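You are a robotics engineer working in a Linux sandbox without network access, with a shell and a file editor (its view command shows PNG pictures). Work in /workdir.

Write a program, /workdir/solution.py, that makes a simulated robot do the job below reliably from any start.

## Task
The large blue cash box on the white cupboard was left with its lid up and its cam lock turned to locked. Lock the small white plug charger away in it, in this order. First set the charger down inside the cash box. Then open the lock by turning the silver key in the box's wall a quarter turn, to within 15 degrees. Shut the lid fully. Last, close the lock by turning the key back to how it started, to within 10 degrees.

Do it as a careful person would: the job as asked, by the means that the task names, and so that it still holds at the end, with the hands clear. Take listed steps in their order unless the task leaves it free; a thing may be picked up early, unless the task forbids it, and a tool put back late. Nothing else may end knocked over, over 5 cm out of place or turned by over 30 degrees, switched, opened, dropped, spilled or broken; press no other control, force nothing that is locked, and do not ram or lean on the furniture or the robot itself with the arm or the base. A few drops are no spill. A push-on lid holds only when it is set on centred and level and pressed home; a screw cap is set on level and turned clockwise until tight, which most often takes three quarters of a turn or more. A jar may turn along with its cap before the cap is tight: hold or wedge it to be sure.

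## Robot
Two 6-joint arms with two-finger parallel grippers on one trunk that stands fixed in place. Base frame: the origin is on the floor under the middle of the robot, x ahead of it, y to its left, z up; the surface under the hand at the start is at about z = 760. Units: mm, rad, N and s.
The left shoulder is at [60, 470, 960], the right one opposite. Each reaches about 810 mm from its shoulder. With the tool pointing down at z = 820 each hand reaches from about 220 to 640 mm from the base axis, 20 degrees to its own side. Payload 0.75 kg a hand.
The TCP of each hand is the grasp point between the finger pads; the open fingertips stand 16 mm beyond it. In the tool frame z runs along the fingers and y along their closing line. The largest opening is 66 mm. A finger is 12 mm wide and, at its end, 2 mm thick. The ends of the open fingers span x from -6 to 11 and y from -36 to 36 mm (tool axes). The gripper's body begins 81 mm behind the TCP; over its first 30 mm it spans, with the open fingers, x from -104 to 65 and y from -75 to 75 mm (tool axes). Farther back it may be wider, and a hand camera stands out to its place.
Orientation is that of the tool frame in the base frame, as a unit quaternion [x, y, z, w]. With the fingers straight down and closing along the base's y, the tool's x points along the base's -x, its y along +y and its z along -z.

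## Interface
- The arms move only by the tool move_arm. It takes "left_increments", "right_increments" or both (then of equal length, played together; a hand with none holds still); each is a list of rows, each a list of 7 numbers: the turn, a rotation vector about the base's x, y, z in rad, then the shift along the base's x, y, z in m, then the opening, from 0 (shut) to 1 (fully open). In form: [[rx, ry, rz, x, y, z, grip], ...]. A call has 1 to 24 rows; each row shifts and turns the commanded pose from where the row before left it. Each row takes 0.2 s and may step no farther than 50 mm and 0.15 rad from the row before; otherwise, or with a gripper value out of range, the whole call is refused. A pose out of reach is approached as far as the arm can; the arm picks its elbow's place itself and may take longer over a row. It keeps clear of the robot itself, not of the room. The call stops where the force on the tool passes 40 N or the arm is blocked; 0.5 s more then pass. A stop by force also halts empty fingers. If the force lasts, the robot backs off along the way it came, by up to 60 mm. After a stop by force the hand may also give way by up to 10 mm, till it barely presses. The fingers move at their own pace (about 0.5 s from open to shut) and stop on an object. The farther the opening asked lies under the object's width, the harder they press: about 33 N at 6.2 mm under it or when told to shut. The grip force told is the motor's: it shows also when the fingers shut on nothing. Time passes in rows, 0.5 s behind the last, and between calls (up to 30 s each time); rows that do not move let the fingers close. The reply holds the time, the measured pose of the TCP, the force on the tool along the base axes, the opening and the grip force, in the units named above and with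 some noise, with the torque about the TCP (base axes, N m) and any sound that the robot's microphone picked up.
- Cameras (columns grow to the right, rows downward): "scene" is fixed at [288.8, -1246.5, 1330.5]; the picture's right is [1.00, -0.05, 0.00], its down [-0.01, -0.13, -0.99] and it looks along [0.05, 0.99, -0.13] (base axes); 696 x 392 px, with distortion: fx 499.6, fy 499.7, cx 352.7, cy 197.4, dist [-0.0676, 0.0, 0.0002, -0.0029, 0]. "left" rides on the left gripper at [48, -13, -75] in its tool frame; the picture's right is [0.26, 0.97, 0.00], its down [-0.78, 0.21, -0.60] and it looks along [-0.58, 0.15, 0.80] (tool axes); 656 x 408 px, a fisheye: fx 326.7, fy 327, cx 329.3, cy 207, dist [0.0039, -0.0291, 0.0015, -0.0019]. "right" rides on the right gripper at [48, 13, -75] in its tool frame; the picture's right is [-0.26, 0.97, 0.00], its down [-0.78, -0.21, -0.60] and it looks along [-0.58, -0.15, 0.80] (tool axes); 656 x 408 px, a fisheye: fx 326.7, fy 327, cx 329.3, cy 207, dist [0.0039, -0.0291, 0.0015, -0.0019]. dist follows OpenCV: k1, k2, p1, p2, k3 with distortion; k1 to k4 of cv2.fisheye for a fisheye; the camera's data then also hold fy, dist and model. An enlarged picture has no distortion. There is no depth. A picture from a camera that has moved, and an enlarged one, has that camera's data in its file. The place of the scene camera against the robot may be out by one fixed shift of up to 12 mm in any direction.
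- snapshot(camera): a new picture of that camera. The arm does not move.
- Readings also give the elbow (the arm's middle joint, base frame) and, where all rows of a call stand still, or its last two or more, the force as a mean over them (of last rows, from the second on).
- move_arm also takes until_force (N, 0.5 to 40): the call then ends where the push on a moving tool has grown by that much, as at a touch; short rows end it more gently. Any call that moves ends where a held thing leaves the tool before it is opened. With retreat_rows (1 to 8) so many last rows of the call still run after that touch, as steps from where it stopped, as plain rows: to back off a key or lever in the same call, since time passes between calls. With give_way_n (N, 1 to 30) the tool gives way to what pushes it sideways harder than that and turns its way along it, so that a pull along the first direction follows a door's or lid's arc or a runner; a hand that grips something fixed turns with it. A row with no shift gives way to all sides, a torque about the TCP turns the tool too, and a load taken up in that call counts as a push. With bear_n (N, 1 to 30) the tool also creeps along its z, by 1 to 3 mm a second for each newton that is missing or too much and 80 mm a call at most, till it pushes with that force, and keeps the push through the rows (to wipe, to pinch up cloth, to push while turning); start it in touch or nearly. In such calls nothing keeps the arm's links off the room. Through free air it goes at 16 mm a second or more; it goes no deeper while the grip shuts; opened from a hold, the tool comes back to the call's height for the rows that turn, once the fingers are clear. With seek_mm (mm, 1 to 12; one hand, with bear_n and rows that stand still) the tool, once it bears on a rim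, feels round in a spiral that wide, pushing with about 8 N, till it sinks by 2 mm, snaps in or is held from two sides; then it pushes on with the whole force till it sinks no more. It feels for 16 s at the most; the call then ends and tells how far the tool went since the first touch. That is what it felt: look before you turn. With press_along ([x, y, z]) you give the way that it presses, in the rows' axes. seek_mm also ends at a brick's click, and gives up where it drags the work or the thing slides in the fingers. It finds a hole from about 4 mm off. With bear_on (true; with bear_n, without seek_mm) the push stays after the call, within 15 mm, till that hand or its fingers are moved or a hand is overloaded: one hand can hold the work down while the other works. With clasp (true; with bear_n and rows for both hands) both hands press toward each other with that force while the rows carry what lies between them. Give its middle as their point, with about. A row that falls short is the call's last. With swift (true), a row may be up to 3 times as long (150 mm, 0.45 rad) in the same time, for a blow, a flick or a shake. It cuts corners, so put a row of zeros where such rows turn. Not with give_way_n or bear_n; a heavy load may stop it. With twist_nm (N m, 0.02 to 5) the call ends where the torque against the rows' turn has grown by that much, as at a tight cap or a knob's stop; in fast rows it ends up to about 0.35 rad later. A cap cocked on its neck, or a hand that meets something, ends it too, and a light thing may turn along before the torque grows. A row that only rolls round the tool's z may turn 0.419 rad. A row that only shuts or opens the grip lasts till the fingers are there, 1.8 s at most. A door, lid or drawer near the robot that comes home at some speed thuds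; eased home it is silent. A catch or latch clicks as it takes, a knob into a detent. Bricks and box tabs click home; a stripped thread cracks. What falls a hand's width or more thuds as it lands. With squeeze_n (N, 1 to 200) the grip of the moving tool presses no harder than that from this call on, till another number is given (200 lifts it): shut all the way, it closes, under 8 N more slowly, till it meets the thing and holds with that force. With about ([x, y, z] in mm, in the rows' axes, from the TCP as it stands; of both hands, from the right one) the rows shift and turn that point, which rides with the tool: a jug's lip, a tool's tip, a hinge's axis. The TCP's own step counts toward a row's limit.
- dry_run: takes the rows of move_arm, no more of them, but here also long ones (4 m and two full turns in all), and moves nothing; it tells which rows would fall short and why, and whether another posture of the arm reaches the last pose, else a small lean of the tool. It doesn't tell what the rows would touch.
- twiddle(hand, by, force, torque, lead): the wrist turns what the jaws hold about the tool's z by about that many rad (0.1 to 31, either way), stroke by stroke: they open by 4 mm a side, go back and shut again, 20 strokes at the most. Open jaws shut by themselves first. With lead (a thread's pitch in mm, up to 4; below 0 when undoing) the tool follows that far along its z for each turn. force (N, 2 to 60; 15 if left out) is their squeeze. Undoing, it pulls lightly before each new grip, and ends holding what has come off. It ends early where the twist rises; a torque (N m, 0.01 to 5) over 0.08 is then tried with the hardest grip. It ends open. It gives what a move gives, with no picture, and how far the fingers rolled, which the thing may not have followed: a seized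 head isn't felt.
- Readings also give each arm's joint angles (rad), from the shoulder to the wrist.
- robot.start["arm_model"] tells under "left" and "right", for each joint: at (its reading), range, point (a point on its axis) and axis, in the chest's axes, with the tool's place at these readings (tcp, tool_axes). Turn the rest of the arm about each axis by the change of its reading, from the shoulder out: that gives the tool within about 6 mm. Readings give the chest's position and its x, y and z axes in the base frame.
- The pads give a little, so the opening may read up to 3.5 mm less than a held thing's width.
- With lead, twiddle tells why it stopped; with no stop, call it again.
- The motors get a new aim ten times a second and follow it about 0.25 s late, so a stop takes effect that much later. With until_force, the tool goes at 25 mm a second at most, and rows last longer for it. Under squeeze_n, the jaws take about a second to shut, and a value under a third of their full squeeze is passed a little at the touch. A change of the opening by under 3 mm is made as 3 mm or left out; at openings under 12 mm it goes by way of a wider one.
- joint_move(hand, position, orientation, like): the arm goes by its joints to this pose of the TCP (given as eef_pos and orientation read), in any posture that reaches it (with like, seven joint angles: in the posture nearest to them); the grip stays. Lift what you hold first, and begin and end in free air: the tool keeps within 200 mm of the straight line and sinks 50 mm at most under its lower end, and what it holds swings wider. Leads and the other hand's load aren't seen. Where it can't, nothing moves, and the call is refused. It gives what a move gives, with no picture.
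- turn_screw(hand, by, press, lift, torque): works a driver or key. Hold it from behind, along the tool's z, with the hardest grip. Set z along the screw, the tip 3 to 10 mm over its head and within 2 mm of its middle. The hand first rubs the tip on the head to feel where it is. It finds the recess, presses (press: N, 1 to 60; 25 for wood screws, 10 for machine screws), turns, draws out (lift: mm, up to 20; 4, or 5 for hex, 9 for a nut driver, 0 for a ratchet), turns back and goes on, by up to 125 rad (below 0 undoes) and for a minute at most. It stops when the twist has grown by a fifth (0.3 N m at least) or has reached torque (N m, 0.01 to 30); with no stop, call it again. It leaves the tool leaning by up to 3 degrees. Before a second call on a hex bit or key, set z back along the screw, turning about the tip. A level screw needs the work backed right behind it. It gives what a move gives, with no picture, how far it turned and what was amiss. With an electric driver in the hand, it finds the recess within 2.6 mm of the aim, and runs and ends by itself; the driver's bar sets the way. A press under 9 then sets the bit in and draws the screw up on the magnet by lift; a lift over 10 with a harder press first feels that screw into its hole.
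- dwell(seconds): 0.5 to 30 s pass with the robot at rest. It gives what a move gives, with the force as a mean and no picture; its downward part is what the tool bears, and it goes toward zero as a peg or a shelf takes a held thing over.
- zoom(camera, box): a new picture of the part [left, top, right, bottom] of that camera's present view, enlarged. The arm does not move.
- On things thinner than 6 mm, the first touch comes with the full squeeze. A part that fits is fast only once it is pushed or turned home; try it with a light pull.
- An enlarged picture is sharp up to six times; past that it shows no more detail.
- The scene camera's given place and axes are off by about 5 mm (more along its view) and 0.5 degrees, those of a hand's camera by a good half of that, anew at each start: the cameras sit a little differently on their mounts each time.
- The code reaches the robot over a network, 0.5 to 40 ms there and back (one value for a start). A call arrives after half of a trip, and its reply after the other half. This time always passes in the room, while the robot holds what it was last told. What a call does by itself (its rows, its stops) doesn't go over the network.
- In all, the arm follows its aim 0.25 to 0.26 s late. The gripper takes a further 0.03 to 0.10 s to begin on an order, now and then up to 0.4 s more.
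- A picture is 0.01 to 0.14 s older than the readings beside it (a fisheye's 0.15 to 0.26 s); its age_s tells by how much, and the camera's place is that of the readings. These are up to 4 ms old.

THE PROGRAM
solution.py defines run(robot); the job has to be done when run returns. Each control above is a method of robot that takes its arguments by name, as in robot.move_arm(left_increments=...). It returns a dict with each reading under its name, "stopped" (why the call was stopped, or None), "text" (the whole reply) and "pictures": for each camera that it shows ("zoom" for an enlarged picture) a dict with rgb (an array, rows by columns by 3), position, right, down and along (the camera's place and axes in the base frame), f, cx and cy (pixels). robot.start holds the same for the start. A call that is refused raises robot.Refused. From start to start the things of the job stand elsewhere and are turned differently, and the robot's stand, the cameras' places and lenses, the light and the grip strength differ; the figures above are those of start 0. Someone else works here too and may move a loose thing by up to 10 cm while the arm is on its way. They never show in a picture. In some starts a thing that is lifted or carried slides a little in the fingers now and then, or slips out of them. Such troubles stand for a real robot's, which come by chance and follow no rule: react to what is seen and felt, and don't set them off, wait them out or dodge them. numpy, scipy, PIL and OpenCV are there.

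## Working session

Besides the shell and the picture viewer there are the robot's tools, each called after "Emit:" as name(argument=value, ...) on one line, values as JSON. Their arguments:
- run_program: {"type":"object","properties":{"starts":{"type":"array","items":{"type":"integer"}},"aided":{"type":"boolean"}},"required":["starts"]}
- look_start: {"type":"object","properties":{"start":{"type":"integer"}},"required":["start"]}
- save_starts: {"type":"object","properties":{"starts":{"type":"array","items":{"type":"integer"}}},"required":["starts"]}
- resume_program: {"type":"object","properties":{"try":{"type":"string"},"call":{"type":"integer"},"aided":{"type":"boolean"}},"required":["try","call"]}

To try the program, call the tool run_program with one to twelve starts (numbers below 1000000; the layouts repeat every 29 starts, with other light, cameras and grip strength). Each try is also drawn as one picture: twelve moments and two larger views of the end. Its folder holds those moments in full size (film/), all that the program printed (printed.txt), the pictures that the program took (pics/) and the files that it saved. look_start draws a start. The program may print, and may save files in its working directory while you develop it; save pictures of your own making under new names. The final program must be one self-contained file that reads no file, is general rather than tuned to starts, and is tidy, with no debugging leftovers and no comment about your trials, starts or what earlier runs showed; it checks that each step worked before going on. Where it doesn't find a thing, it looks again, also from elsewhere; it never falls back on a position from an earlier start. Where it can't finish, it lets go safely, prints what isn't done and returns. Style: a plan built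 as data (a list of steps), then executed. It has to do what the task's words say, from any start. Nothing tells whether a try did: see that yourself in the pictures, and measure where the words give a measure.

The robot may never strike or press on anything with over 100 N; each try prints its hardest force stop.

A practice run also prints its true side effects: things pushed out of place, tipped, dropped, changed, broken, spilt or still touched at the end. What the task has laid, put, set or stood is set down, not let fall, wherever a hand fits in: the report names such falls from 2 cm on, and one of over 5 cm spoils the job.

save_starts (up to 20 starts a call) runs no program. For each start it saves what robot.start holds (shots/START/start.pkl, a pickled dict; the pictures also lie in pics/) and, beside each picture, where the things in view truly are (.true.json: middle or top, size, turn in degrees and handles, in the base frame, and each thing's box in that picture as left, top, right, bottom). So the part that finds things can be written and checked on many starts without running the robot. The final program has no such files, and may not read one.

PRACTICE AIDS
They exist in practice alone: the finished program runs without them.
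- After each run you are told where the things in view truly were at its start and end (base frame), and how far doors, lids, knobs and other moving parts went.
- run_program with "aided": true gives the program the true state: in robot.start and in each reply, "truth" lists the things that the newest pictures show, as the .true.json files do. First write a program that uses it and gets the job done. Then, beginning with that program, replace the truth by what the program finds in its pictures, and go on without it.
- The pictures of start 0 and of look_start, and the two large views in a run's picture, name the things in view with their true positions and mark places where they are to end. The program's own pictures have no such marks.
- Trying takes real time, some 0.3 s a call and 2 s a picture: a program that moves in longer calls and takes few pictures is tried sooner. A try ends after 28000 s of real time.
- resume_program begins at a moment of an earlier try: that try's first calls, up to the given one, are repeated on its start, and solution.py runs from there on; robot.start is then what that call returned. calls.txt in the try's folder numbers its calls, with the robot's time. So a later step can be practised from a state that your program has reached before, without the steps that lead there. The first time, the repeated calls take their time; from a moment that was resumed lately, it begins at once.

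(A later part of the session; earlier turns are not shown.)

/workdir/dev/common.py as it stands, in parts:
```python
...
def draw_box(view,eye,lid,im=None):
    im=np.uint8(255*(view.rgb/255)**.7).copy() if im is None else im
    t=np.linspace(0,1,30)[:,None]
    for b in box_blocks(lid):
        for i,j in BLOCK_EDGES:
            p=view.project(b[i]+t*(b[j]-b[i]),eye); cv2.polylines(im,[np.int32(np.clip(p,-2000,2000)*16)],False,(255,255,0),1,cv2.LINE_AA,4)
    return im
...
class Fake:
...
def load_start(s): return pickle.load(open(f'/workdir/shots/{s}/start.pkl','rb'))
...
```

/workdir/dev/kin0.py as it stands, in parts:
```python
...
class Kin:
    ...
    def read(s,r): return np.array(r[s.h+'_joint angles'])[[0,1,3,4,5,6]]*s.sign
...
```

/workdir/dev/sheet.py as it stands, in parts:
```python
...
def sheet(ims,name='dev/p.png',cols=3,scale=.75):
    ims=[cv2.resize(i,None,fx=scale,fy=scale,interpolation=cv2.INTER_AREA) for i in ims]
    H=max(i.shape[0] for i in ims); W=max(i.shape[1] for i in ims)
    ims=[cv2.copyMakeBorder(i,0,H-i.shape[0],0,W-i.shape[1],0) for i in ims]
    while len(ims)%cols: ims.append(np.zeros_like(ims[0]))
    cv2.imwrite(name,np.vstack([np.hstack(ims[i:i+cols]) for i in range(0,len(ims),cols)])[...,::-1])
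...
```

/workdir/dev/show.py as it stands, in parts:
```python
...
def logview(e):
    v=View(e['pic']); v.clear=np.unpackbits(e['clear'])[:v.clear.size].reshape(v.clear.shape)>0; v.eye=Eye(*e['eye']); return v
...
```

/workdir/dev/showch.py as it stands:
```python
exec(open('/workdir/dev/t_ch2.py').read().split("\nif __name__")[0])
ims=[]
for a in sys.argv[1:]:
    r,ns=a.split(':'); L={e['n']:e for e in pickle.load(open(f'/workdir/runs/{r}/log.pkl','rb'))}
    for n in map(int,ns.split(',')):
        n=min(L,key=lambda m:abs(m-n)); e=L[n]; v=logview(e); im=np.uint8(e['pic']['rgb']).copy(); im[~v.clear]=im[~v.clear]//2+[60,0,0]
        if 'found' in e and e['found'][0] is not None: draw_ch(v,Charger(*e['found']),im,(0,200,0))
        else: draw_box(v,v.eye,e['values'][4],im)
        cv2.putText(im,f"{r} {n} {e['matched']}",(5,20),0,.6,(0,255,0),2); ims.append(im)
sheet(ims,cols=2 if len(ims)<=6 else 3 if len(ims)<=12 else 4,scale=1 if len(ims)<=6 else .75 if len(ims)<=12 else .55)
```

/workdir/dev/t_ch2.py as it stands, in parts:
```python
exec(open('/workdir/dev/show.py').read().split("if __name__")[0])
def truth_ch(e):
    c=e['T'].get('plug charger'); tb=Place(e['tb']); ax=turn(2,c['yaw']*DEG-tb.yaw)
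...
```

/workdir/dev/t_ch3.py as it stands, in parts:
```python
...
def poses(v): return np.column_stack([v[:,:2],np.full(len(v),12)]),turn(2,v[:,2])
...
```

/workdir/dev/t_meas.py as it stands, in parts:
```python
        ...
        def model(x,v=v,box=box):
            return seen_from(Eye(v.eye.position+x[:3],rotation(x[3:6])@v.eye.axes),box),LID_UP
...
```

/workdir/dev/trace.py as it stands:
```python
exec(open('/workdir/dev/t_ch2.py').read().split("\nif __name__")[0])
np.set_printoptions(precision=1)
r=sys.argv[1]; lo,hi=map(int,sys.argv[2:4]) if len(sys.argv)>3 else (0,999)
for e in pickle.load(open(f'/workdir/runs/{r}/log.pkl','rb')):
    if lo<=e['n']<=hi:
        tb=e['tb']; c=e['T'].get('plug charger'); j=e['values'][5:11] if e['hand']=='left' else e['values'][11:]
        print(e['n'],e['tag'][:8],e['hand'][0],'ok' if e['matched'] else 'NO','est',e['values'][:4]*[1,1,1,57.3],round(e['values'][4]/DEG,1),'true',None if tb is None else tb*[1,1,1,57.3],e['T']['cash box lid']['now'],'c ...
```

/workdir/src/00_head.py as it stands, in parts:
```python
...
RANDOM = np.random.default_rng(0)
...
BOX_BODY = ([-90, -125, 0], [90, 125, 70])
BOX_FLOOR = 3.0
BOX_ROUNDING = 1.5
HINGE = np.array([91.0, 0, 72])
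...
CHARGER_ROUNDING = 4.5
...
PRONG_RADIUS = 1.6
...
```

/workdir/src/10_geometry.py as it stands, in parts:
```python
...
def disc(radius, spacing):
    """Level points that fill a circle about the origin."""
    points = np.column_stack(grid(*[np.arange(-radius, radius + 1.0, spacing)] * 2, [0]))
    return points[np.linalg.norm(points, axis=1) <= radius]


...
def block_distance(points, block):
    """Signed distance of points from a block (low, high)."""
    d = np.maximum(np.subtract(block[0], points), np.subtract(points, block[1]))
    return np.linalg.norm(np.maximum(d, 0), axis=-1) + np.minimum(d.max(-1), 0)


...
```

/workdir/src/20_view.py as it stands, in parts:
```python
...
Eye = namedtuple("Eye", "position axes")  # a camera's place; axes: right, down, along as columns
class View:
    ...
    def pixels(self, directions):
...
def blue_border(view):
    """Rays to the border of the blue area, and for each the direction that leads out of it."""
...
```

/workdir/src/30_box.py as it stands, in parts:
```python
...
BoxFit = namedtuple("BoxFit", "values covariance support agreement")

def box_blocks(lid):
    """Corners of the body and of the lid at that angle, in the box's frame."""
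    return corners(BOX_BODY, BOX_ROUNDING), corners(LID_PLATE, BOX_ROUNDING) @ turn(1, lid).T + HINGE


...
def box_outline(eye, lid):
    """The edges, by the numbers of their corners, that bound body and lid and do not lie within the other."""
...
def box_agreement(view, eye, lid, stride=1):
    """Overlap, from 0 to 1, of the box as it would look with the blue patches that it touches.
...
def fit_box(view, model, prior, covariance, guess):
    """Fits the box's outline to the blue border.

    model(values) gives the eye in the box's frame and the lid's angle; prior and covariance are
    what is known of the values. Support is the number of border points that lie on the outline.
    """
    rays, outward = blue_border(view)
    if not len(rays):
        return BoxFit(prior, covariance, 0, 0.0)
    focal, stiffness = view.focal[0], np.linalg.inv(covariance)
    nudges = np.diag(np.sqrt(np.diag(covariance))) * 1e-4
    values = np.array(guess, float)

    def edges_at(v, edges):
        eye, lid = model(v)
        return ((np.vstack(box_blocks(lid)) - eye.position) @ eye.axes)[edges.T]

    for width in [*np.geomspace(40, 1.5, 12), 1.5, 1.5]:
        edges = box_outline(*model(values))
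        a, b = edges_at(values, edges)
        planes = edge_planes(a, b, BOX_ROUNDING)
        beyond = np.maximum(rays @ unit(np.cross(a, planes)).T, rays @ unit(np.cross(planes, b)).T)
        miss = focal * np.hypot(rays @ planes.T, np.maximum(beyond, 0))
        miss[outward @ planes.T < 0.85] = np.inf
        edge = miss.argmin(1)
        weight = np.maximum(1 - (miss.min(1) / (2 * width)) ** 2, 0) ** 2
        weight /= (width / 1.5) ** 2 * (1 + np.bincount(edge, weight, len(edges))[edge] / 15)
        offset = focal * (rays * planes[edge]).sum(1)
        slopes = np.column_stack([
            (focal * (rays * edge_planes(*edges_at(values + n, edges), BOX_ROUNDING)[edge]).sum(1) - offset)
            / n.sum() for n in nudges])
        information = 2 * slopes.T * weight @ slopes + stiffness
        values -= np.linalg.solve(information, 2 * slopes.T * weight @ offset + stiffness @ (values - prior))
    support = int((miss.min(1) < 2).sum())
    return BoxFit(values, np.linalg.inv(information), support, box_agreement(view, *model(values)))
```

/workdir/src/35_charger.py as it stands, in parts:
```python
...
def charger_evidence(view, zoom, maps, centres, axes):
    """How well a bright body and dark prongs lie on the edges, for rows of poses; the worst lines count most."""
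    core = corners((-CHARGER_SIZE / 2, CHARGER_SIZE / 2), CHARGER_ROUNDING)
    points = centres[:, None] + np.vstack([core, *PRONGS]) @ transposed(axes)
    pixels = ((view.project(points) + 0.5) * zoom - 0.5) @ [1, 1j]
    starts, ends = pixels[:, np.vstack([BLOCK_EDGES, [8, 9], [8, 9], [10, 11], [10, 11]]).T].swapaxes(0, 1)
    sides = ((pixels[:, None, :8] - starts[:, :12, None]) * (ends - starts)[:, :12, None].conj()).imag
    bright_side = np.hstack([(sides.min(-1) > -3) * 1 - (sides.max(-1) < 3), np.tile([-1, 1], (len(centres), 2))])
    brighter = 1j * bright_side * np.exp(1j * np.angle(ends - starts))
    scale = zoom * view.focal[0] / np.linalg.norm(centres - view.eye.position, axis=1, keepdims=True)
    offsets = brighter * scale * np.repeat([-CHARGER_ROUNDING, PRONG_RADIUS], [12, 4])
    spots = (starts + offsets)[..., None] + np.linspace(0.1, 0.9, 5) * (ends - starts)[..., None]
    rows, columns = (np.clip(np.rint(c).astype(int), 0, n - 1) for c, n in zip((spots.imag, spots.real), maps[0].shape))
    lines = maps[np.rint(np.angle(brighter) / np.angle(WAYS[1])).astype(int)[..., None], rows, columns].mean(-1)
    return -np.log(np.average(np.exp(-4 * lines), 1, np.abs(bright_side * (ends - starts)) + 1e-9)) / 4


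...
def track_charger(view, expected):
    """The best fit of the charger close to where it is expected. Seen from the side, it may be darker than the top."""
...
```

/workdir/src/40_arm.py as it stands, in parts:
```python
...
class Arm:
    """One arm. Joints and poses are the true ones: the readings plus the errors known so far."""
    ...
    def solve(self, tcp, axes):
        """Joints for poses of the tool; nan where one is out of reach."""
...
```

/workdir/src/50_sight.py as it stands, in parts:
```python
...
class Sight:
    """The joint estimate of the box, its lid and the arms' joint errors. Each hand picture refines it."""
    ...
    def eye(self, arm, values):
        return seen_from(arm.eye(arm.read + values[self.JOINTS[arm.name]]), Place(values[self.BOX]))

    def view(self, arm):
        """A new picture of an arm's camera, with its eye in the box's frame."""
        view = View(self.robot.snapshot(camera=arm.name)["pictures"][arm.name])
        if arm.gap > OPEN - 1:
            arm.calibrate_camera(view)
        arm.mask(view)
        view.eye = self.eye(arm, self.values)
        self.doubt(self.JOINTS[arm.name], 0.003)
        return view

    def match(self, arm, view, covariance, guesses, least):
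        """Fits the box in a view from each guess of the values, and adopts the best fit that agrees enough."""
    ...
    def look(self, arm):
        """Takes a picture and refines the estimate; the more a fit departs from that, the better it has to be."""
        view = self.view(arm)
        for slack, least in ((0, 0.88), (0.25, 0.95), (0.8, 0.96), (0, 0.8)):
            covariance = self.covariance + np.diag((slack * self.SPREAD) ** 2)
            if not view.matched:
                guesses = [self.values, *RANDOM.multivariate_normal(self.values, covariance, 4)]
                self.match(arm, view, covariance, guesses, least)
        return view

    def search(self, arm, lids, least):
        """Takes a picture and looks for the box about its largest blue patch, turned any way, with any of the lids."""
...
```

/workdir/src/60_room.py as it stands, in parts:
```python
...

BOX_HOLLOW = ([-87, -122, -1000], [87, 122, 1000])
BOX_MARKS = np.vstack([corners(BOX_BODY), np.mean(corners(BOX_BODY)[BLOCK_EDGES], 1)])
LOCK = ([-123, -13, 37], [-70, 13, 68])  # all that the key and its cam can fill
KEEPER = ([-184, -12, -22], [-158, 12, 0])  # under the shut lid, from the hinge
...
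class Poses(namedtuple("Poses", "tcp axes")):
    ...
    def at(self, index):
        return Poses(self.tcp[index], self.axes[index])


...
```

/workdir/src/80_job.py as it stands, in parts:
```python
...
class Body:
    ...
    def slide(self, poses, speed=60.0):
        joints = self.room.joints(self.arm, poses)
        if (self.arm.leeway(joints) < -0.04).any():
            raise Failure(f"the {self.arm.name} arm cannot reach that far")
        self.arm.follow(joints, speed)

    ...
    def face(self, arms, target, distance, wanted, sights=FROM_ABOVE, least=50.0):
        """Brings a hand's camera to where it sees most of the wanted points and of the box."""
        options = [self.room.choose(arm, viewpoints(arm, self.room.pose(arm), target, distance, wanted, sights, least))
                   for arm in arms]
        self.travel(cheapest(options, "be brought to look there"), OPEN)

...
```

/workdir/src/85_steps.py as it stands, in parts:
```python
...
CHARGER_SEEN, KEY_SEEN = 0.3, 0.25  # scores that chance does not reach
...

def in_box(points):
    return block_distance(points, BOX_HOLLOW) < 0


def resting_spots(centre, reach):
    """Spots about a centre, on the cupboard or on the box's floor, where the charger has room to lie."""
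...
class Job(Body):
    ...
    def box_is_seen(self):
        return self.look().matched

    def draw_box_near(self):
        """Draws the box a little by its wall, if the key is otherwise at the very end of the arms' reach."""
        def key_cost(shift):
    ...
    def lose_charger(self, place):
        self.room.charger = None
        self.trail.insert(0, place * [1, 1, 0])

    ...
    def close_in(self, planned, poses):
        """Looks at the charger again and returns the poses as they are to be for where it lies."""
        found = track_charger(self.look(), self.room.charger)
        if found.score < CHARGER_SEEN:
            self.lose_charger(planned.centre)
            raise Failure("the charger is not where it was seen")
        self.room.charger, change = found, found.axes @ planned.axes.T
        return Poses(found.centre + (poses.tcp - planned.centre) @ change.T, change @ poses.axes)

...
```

View /workdir/dev/p.png

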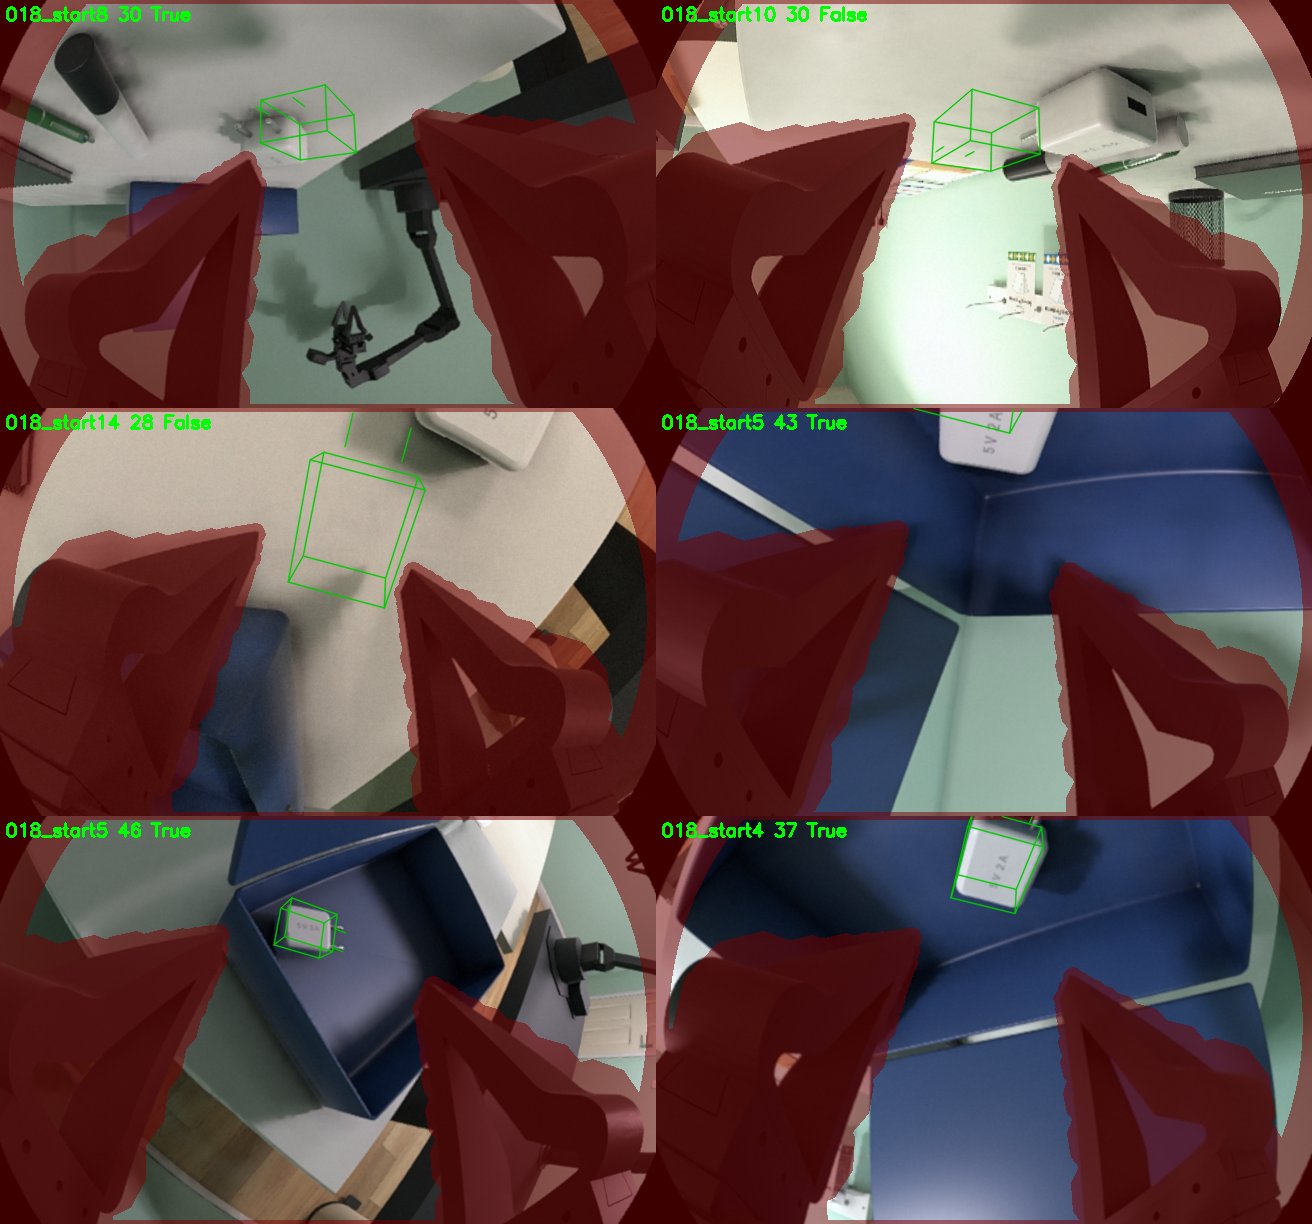

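```bash
cd /workdir && python3 dev/trace.py 018_start14 68 130 | cut -c1-140;  python3 dev/trace.py 018_start8 20 45 | cut -c1-180; python3 dev/showch.py 018_start5:37,39 018_start14:72,80,90,92,94,96,103,118,120,122
```

```text
68 open_loc l ok est [520.2 257.8 894.7  23.4] 104.6 true [519.9 252.3 895.   22.5] 105.0 ch ([517.0, 287.0, 911.0], 52.0) j [ 0.3  0.8 -1.1
72 shut_lid l NO est [520.2 257.8 894.7  23.4] 104.6 true [519.9 252.3 895.   22.5] 105.0 ch ([517.0, 287.0, 911.0], 52.0) j [ 0.3  0.8 -1.1
74 shut_lid l ok est [523.  255.4 894.3  23.1] 104.2 true [519.9 252.3 895.   22.5] 105.0 ch ([517.0, 287.0, 911.0], 52.0) j [ 0.7  0.5 -0.5
76 shut_lid l ok est [523.3 255.  894.4  23.2] 104.2 true [519.9 252.3 895.   22.5] 105.0 ch ([517.0, 287.0, 911.0], 52.0) j [ 0.7  0.5 -0.6
80 shut_lid l NO est [523.3 255.  894.4  23.2] 28.0 true [519.9 252.3 895.   22.5] 29.3 ch ([517.0, 286.0, 911.0], 52.0) j [ 0.7  0.5 -0.6  
83 shut_lid l ok est [522.8 257.1 894.   21.3] -10.2 true [519.9 252.3 895.   22.5] -0.0 ch ([517.0, 287.0, 911.0], 52.0) j [ 0.7  0.2 -0.8 
86 close_lo l ok est [518.3 255.7 923.2  20.5] -10.5 true [519.9 252.3 895.   22.5] -0.0 ch ([517.0, 287.0, 911.0], 52.0) j [ 0.8  1.  -0.6 
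88 close_lo l ok est [519.8 246.9 924.5  20. ] -10.6 true [519.9 252.3 895.   22.5] -0.0 ch ([517.0, 287.0, 911.0], 52.0) j [-0.1  0.8 -0.5 
90 close_lo l ok est [520.1 244.6 925.3  20.6] -8.1 true [519.9 252.3 895.   22.5] -0.0 ch ([517.0, 287.0, 911.0], 52.0) j [-0.3  0.6 -0.5  
92 close_lo l ok est [521.  244.3 925.   20. ] -8.2 true [519.9 252.3 895.   22.5] -0.0 ch ([517.0, 287.0, 911.0], 52.0) j [-0.1  1.  -0.3  
94 close_lo l ok est [521.1 244.5 926.2  19.9] -8.2 true [519.9 252.3 895.   22.5] -0.0 ch ([517.0, 287.0, 911.0], 52.0) j [-0.2  0.8 -0.5  
96 close_lo l ok est [522.3 240.7 926.7  19.6] -7.9 true [519.9 252.3 895.   22.5] -0.0 ch ([517.0, 287.0, 911.0], 52.0) j [-0.4  0.4 -0.3  
103 close_lo l NO est [522.3 240.7 926.7  19.6] -7.9 true [521.1 251.8 895.   22.7] -0.0 ch ([518.0, 287.0, 911.0], 52.0) j [-0.4  0.4 -0.3 
108 close_lo r ok est [527.5 253.2 924.5  20.9] -5.9 true [521.1 251.8 895.   22.7] -0.0 ch ([518.0, 287.0, 911.0], 52.0) j [-0.7 -1.6 -0.4 
112 close_lo l ok est [525.3 264.3 901.8  25.1] -0.3 true [521.1 251.8 895.   22.7] -0.0 ch ([518.0, 287.0, 911.0], 52.0) j [-0.1  0.3 -0.9 
114 close_lo l ok est [534.8 254.  904.2  23.7] 0.7 true [521.1 251.8 895.   22.7] -0.0 ch ([518.0, 287.0, 911.0], 52.0) j [ 0.2  0.4 -1.1  
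116 close_lo l ok est [535.9 253.1 904.   23.8] 0.9 true [521.1 251.8 895.   22.7] -0.0 ch ([518.0, 287.0, 911.0], 52.0) j [ 0.2  0.5 -1.   
118 close_lo l ok est [536.2 253.1 903.7  23.7] 1.0 true [521.1 251.8 895.   22.7] -0.0 ch ([518.0, 287.0, 911.0], 52.0) j [ 0.1  0.4 -1.1  
120 close_lo l ok est [537.3 252.5 902.4  23.8] 1.1 true [521.1 251.8 895.   22.7] -0.0 ch ([518.0, 287.0, 911.0], 52.0) j [ 0.3  0.2 -1.   
122 close_lo l ok est [538.2 252.3 901.   23.8] 1.3 true [521.1 251.8 895.   22.7] -0.0 ch ([518.0, 287.0, 911.0], 52.0) j [ 0.5  0.3 -0.9  
129 close_lo l ok est [528.1 257.9 905.8  23.7] -0.2 true [522.1 251.8 895.   22.7] -0.0 ch ([518.0, 287.0, 911.0], 52.0) j [ 0.5  0.7 -1.2 
21 stow_cha l ok est [623.7 238.3 893.5  72.9] 105.3 true [626.  234.4 895.   72.1] 105.0 ch ([555.0, -168.0, 907.0], -62.0) j [-0.1  0.3 -0.6  0.8  1.8 -1.1] gap 66.0
26 stow_cha r ok est [623.8 239.  893.5  72.9] 105.2 true [626.  234.4 895.   72.1] 105.0 ch ([555.0, -168.0, 907.0], -62.0) j [-0.8 -0.2 -0.3  1.8  0.8 -2.3] gap 66.0
28 stow_cha r ok est [623.3 239.2 893.9  72.7] 105.2 true [626.  234.4 895.   72.1] 105.0 ch ([555.0, -168.0, 907.0], -62.0) j [-0.4 -0.1  0.1  1.   0.2 -1.4] gap 66.0
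30 stow_cha r ok est [624.6 241.  892.9  72.9] 105.2 true [626.  234.4 895.   72.1] 105.0 ch ([570.0, -96.0, 907.0], -60.0) j [-0.9  0.3 -0.2  1.   0.3 -1.5] gap 52.1
34 stow_cha l ok est [625.5 240.4 891.9  72.9] 105.4 true [626.  234.4 895.   72.1] 105.0 ch ([570.0, -96.0, 907.0], -60.0) j [ 0.3  0.1 -0.3  0.9  2.2 -1. ] gap 66.0
37 stow_cha r ok est [625.9 241.  891.4  72.9] 105.3 true [626.  234.4 895.   72.1] 105.0 ch ([570.0, -96.0, 907.0], -60.0) j [-0.6  0.8 -0.5  1.2  0.  -1.8] gap 66.0
39 stow_cha r ok est [625.8 240.5 891.2  72.9] 105.3 true [626.  234.4 895.   72.1] 105.0 ch ([570.0, -96.0, 907.0], -60.0) j [-0.6  0.7 -0.6  1.1  0.  -1.9] gap 66.0
43 stow_cha l NO est [625.8 240.5 891.2  72.9] 105.3 true [626.  234.4 895.   72.1] 105.0 ch ([570.0, -96.0, 907.0], -60.0) j [ 0.3  0.1 -0.2  0.9  2.1 -1. ] gap 52.1
45 stow_cha l NO est [625.8 240.5 891.2  72.9] 105.3 true [626.  234.4 895.   72.1] 105.0 ch ([570.0, -96.0, 907.0], -60.0) j [ 0.3  0.1 -0.2  0.9  2.1 -1. ] gap 52.1
```

View /workdir/dev/p.png

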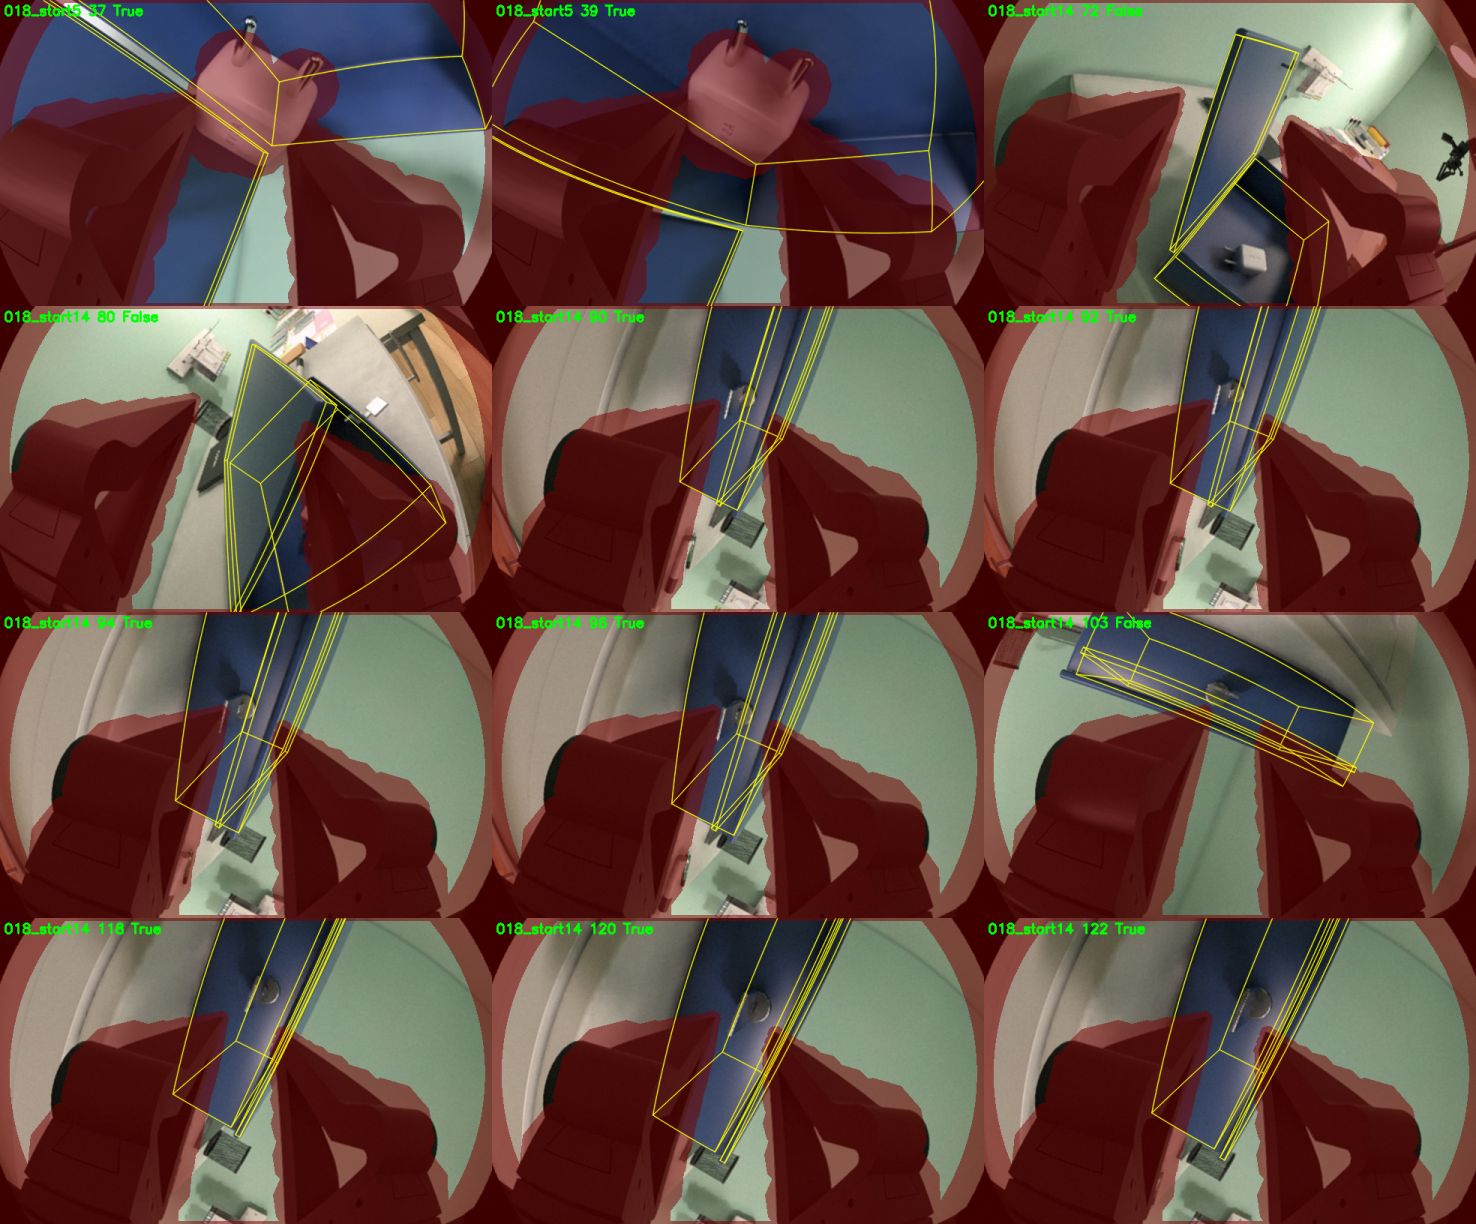

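```bash
cd /workdir && cat dev/show.py | head -20; cat > dev/showmask.py <<'E'
exec(open('/workdir/dev/t_ch2.py').read().split("\nif __name__")[0])
ims=[]
for a in sys.argv[1:]:
    r,ns=a.split(':'); L={e['n']:e for e in pickle.load(open(f'/workdir/runs/{r}/log.pkl','rb'))}
    for n in map(int,ns.split(',')):
        n=min(L,key=lambda m:abs(m-n)); e=L[n]; v=logview(e); im=np.uint8(e['pic']['rgb']).copy()
        rays,_=blue_border(v)
        for p in v.pixels(rays): cv2.circle(im,tuple(np.int32(p).tolist()),1,(255,0,0),-1)
        cv2.putText(im,f"{r} {n} {e['matched']}",(5,20),0,.6,(0,255,0),2); ims.append(im)
sheet(ims,cols=2 if len(ims)<=6 else 3 if len(ims)<=12 else 4,scale=1 if len(ims)<=6 else .75 if len(ims)<=12 else .55)
E
python3 dev/showmask.py 018_start14:72,80,83,86,103,118
```

```text
exec(open('/workdir/dev/common.py').read())
def draw_key(view,eye,ang,im):
    t=np.linspace(0,1,6)[:,None]; b=corners(KEY_BOW)@turn(0,ang).T+KEY_SEAT
    for i,j in BLOCK_EDGES:
        p=view.project(b[i]+t*(b[j]-b[i]),eye); cv2.polylines(im,[np.int32(np.clip(p,-2000,2000)*16)],False,(255,0,0),1,cv2.LINE_AA,4)
    a=np.linspace(0,2*np.pi,25); p=view.project(KEY_SEAT+np.column_stack([a*0-3,9*np.cos(a),9*np.sin(a)]),eye); cv2.polylines(im,[np.int32(np.clip(p,-2000,2000)*16)],False,(0,255,0),1,cv2.LINE_AA,4)
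    return im
def logview(e):
    v=View(e['pic']); v.clear=np.unpackbits(e['clear'])[:v.clear.size].reshape(v.clear.shape)>0; v.eye=Eye(*e['eye']); return v
if __name__=='__main__':
    L=pickle.load(open(f'/workdir/runs/{sys.argv[1]}/log.pkl','rb')); ns=[int(a) for a in sys.argv[2:]]; ims=[]
    for e in L:
        if not ns or e['n'] in ns:
            v=logview(e); im=draw_box(v,v.eye,e['values'][4]); draw_key(v,v.eye,e['T']['cash box key']['now']*DEG,im)
            cv2.putText(im,f"{e['n']} {e['tag']} {e['matched']}",(5,20),0,.6,(0,255,0),2); ims.append(im)
    sheet(ims,cols=2 if len(ims)<=6 else 3 if len(ims)<=12 else 4,scale=1 if len(ims)<=6 else .75 if len(ims)<=12 else .55)
```

View /workdir/dev/p.png

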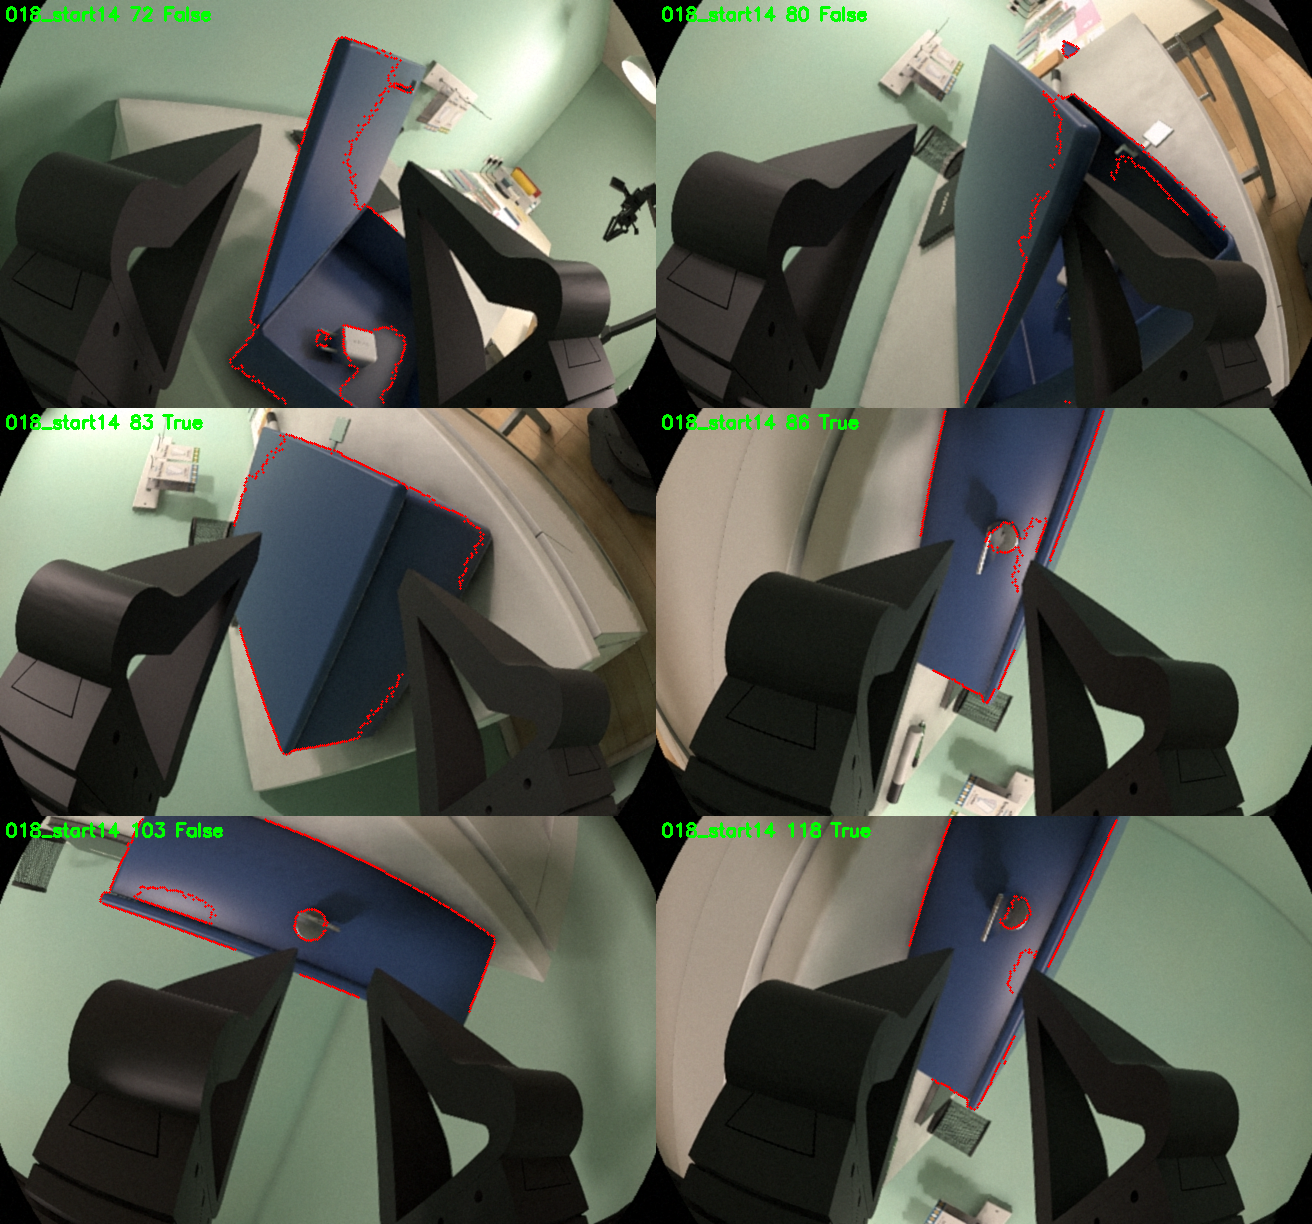

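```bash
cd /workdir && cat > dev/t_one.py <<'E'
exec(open('/workdir/dev/t_ch2.py').read().split("\nif __name__")[0])
def setup(e):
    r=Fake(load_start(0)); arms=[Arm(r,'left'),Arm(r,'right')]; S=Sight(r,arms); a=arms[e['hand']=='right']; a.read=e['read']; a.gap=e['gap']; a.camera=Eye(*e['camera']); a.camera_score=9; r.pics={a.name:e['pic']}
    a.mask=lambda v,e=e: setattr(v,'clear',logview(e).clear); S.values,S.covariance=[x.copy() for x in e['prior']]; return S,a
if __name__=='__main__':
  ims=[]
  for arg in sys.argv[1:]:
    r,ns=arg.split(':'); L={e['n']:e for e in pickle.load(open(f'/workdir/runs/{r}/log.pkl','rb'))}
    for n in map(int,ns.split(',')):
        e=L[n]; S,a=setup(e); v=S.view(a); ims.append(draw_box(v,v.eye,S.lid)); print('prior agree',box_agreement(v,v.eye,S.lid),np.sqrt(np.diag(S.covariance))[:11]*[1,1,1,57,57,*[57]*6])
        f=fit_box(v,lambda x:(S.eye(a,x),x[4]),S.values,S.covariance,S.values); ch=f.values-S.values
        print(n,f.support,f.agreement,ch@np.linalg.solve(S.covariance,ch),ch[:11]*[1,1,1,57,57,*[57]*6]); ims.append(draw_box(v,S.eye(a,f.values),f.values[4]))
  sheet(ims,cols=2,scale=1)
E
python3 dev/t_one.py 018_start14:83 018_start5:39 018_start14:80
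```

```text
prior agree 0.9795991091314031 [3.19 3.59 0.96 1.18 3.33 0.36 0.32 0.32 0.3  0.33 0.35]
83 231 0.9849731663685152 58.629257115002986 [ 1.64  1.85  0.89 -1.45 -9.88 -0.23 -0.49 -0.35  1.2  -1.27  0.22]
prior agree 0.9907477870789442 [1.88 1.99 2.05 0.24 0.2  0.33 0.41 0.58 0.27 0.45 0.44]
39 70 0.9955925955605417 1.2906657576354288 [ 0.24 -0.34 -0.24 -0.02  0.04  0.11  0.2   0.01 -0.08 -0.18  0.01]
prior agree 0.7037661607644744 [1.07 1.97 0.96 0.29 2.86 0.32 0.27 0.28 0.24 0.28 0.3 ]
80 77 0.7331804281345565 14.261344248752364 [-0.24  0.46  0.11 -0.19  3.7   0.16 -0.49  0.1  -0.38 -0.18  0.18]
```

View /workdir/dev/p.png

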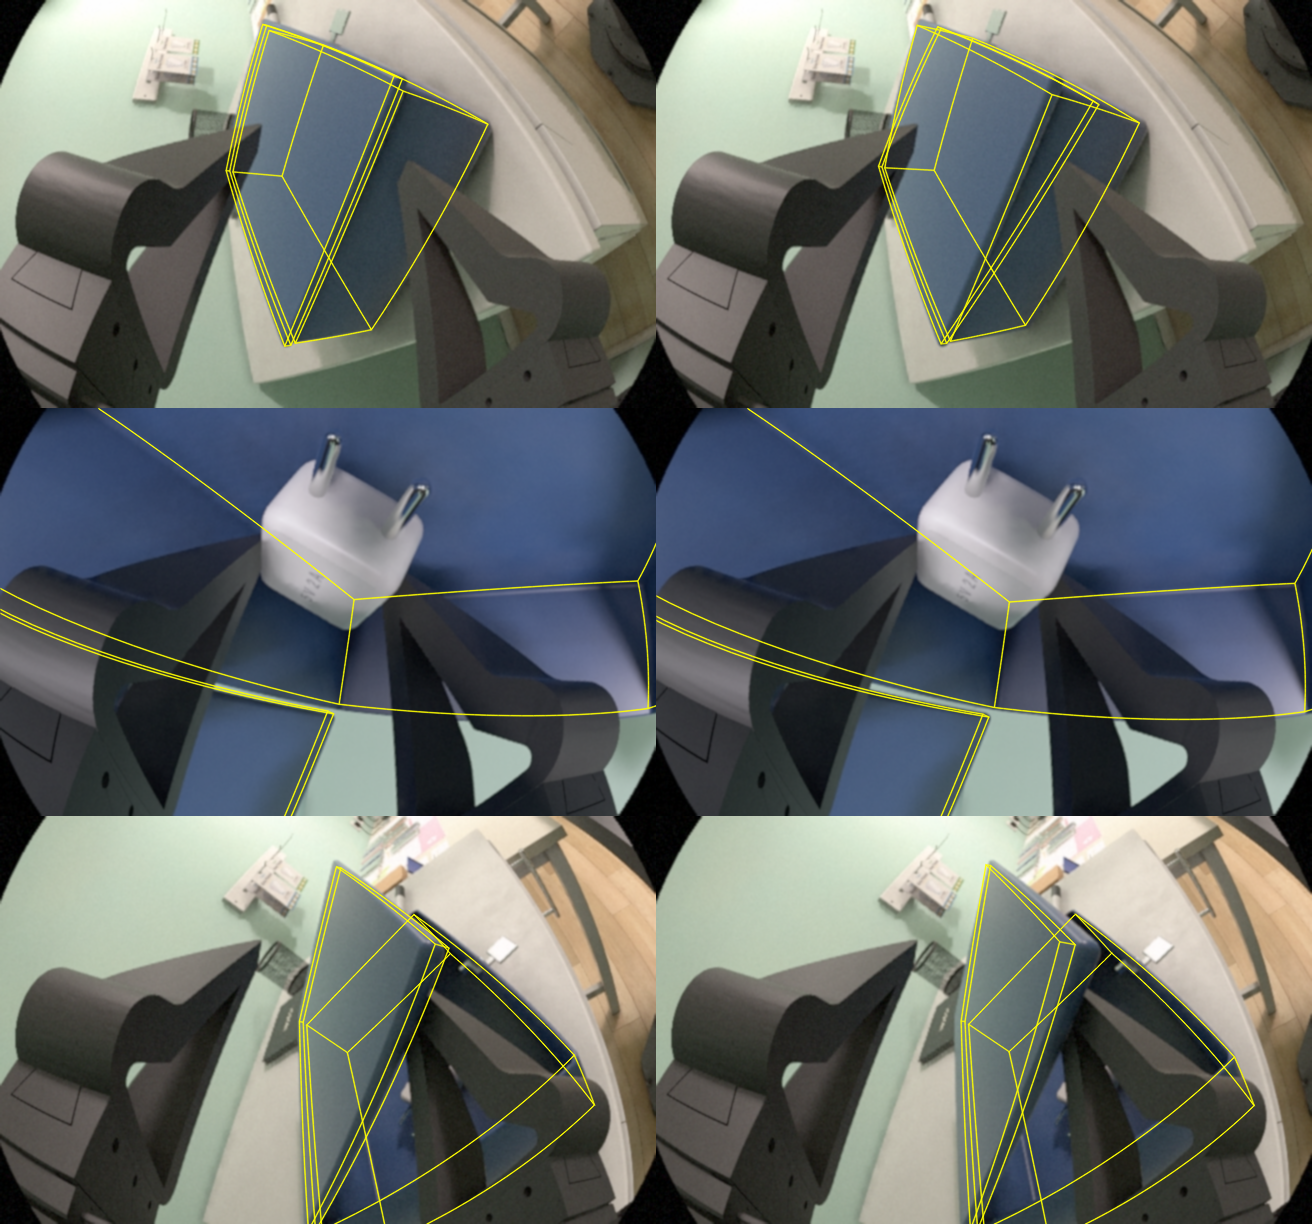

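```bash
cd /workdir && python3 - <<'E'
import pickle,json
L=pickle.load(open('runs/018_start14/log.pkl','rb'))
e=[e for e in L if e['n']==118][0]
for k,v in e['T'].items(): print(k,v)
print(e['pic'].keys())
E
ls runs/018_start14 runs/018_start14/pics | head -30; ls -d runs/*/log.pkl | wc -l; du -sh runs
```

```text
plug charger {'name': 'plug charger', 'centre': [518.0, 287.0, 911.0], 'size': [62.0, 36.0, 24.0], 'yaw': 52.0, 'tilt': 0, 'foot_top_z': [899.0, 923.0]}
cash box key {'name': 'cash box key', 'centre': [431.0, 211.0, 945.0], 'handles': [[418.0, 209.0, 945.0]], 'moves': 'turns', 'axis': [0.92, 0.38, 0.0], 'pivot': [438.0, 217.0, 945.0], 'now': 90.0, 'shut_open': [0.0, 90.0]}
cash box lid {'name': 'cash box lid', 'centre': [519.0, 251.0, 969.0], 'handles': [[458.0, 161.0, 969.0]], 'moves': 'turns', 'axis': [-0.38, 0.92, 0.0], 'pivot': [605.0, 287.0, 967.0], 'now': -0.0, 'shut_open': [0.0, 105.0]}
cash box {'name': 'cash box', 'centre': [520.0, 251.0, 930.0], 'size': [250.0, 183.0, 70.0], 'yaw': -67.0, 'tilt': 0, 'foot_top_z': [895.0, 965.0]}
marker pen {'name': 'marker pen', 'centre': [563.0, -72.0, 904.0], 'size': [18.0, 18.0, 119.0], 'yaw': -180.0, 'tilt': 90, 'foot_top_z': [894.0, 914.0]}
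marker cap {'name': 'marker cap', 'centre': [563.0, -125.0, 904.0], 'size': [18.0, 18.0, 44.0], 'yaw': -180.0, 'tilt': 90, 'foot_top_z': [894.0, 914.0]}
pen {'name': 'pen', 'centre': [622.0, -90.0, 900.0], 'size': [142.0, 12.0, 10.0], 'yaw': -70.0, 'tilt': 0, 'foot_top_z': [895.0, 905.0]}
order book {'name': 'order book', 'centre': [782.0, 35.0, 901.0], 'size': [155.0, 210.0, 13.0], 'yaw': -87.0, 'tilt': 0, 'foot_top_z': [895.0, 908.0]}
pen pot {'name': 'pen pot', 'centre': [852.0, -100.0, 944.0], 'size': [80.0, 80.0, 98.0], 'yaw': -90.0, 'tilt': 0, 'foot_top_z': [895.0, 993.0]}
packing cupboard door {'name': 'packing cupboard door', 'centre': [381.0, 109.0, 510.0], 'handles': [[334.0, -153.0, 747.0]], 'moves': 'turns', 'axis': [0.0, 0.0, -1.0], 'pivot': [372.0, 409.0, 509.0], 'now': 0.0, 'shut_open': [0.0, 108.0]}
rubber stamp {'name': 'rubber stamp', 'centre': [610.0, -350.0, 796.0], 'size': [52.0, 28.0, 73.0], 'yaw': -82.0, 'tilt': 0, 'foot_top_z': [760.0, 833.0]}
dict_keys(['position', 'right', 'down', 'along', 'f', 'cx', 'cy', 'fy', 'dist', 'model', 'age_s', 'rgb'])
runs/018_start14:
calls.txt
film
film.png
log.pkl
pics
printed.txt
solution.py

runs/018_start14/pics:
000_left.json
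000_left.png
000_right.json
000_right.png
000_scene.json
000_scene.png
001_scene.json
001_scene.png
002_scene.json
002_scene.png
006_left.json
006_left.png
010_right.json
010_right.png
015_left.json
015_left.png
018_left.json
018_left.png
023_left.json
023_left.png
34
1.3G	runs
```

```bash
cd /workdir && python3 - <<'E'
p='src/30_box.py'; s=open(p).read()
s=s.replace("""    if not len(rays):
        return BoxFit(prior, covariance, 0, 0.0)
""","")
s=s.replace("""        edges = box_outline(*model(values))
""","""        edges = box_outline(*model(values))
        if not len(rays) or not len(edges):
            return BoxFit(prior, covariance, 0, 0.0)
""")
s=s.replace("""        values -= np.linalg.solve(information, 2 * slopes.T * weight @ offset + stiffness @ (values - prior))
""","""        values -= np.linalg.solve(information, 2 * slopes.T * weight @ offset + stiffness @ (values - prior))
""")
open(p,'w').write(s)
p='src/50_sight.py'; s=open(p).read()
old=s[s.index("        for slack, least in"):s.index("        return view\n\n    def search(")]
new='''        for slack, least in ((0, 0.88), (0.25, 0.95), (0, 0.8)):
            covariance = self.covariance + np.diag((slack * self.SPREAD) ** 2)
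            if not view.matched and (not slack or box_agreement(view, view.eye, self.lid) < 0.9):
                guesses = [self.values, *RANDOM.multivariate_normal(self.values, covariance, 4)]
                self.match(arm, view, covariance, guesses, least)
'''
s=s.replace(old,new); open(p,'w').write(s)
p='src/35_charger.py'; s=open(p).read()
s=s.replace('''    """How well a bright body and dark prongs lie on the edges, for rows of poses; the worst lines count most."""
''','''    """How well body and prongs lie on the edges, for rows of poses; the worst lines count most.

    The body is brighter than what it lies on. So are the prongs in the box, but not on the cupboard.
    """
''')
s=s.replace("""    offsets = brighter * scale * np.repeat([-CHARGER_ROUNDING, PRONG_RADIUS], [12, 4])
""","""    offsets = brighter * scale * np.repeat([-CHARGER_ROUNDING, PRONG_RADIUS], [12, 4])
    brighter[in_box(centres), 12:] *= -1
""")
open(p,'w').write(s)
p='src/85_steps.py'; s=open(p).read()
s=s.replace('''def in_box(points):
    return block_distance(points, BOX_HOLLOW) < 0


''','')
s=s.replace("""        self.look()
        self.slide(poses.at(np.s_[:-1]))
        self.look()
        self.slide(Poses""","""        self.look()
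        self.slide(poses.at(np.s_[:-1]))
        self.slide(Poses""")
s=s.replace("""        found = track_charger(self.look(), self.room.charger)
        if found.score < CHARGER_SEEN:
            self.lose_charger(place)
""","""        self.face([self.arm], place, 250, place + disc(60, 15))
        if track_charger(self.look(), self.room.charger).score < CHARGER_SEEN:
            self.lose_charger(place)
""")
open(p,'w').write(s)
p='src/30_box.py'; s=open(p).read()
s=s.replace('''def box_blocks(lid):''','''def in_box(points):
    return block_distance(points, BOX_HOLLOW) < 0


def box_blocks(lid):''')
open(p,'w').write(s)
p='src/60_room.py'; s=open(p).read()
s=s.replace("BOX_HOLLOW = ([-87, -122, -1000], [87, 122, 1000])\n",""); open(p,'w').write(s)
p='src/00_head.py'; s=open(p).read()
s=s.replace("BOX_FLOOR = 3.0\n","BOX_HOLLOW = ([-87, -122, -1000], [87, 122, 1000])\nBOX_FLOOR = 3.0\n"); open(p,'w').write(s)
E
dev/build.sh x3
```

```text
1520 solution.py
```

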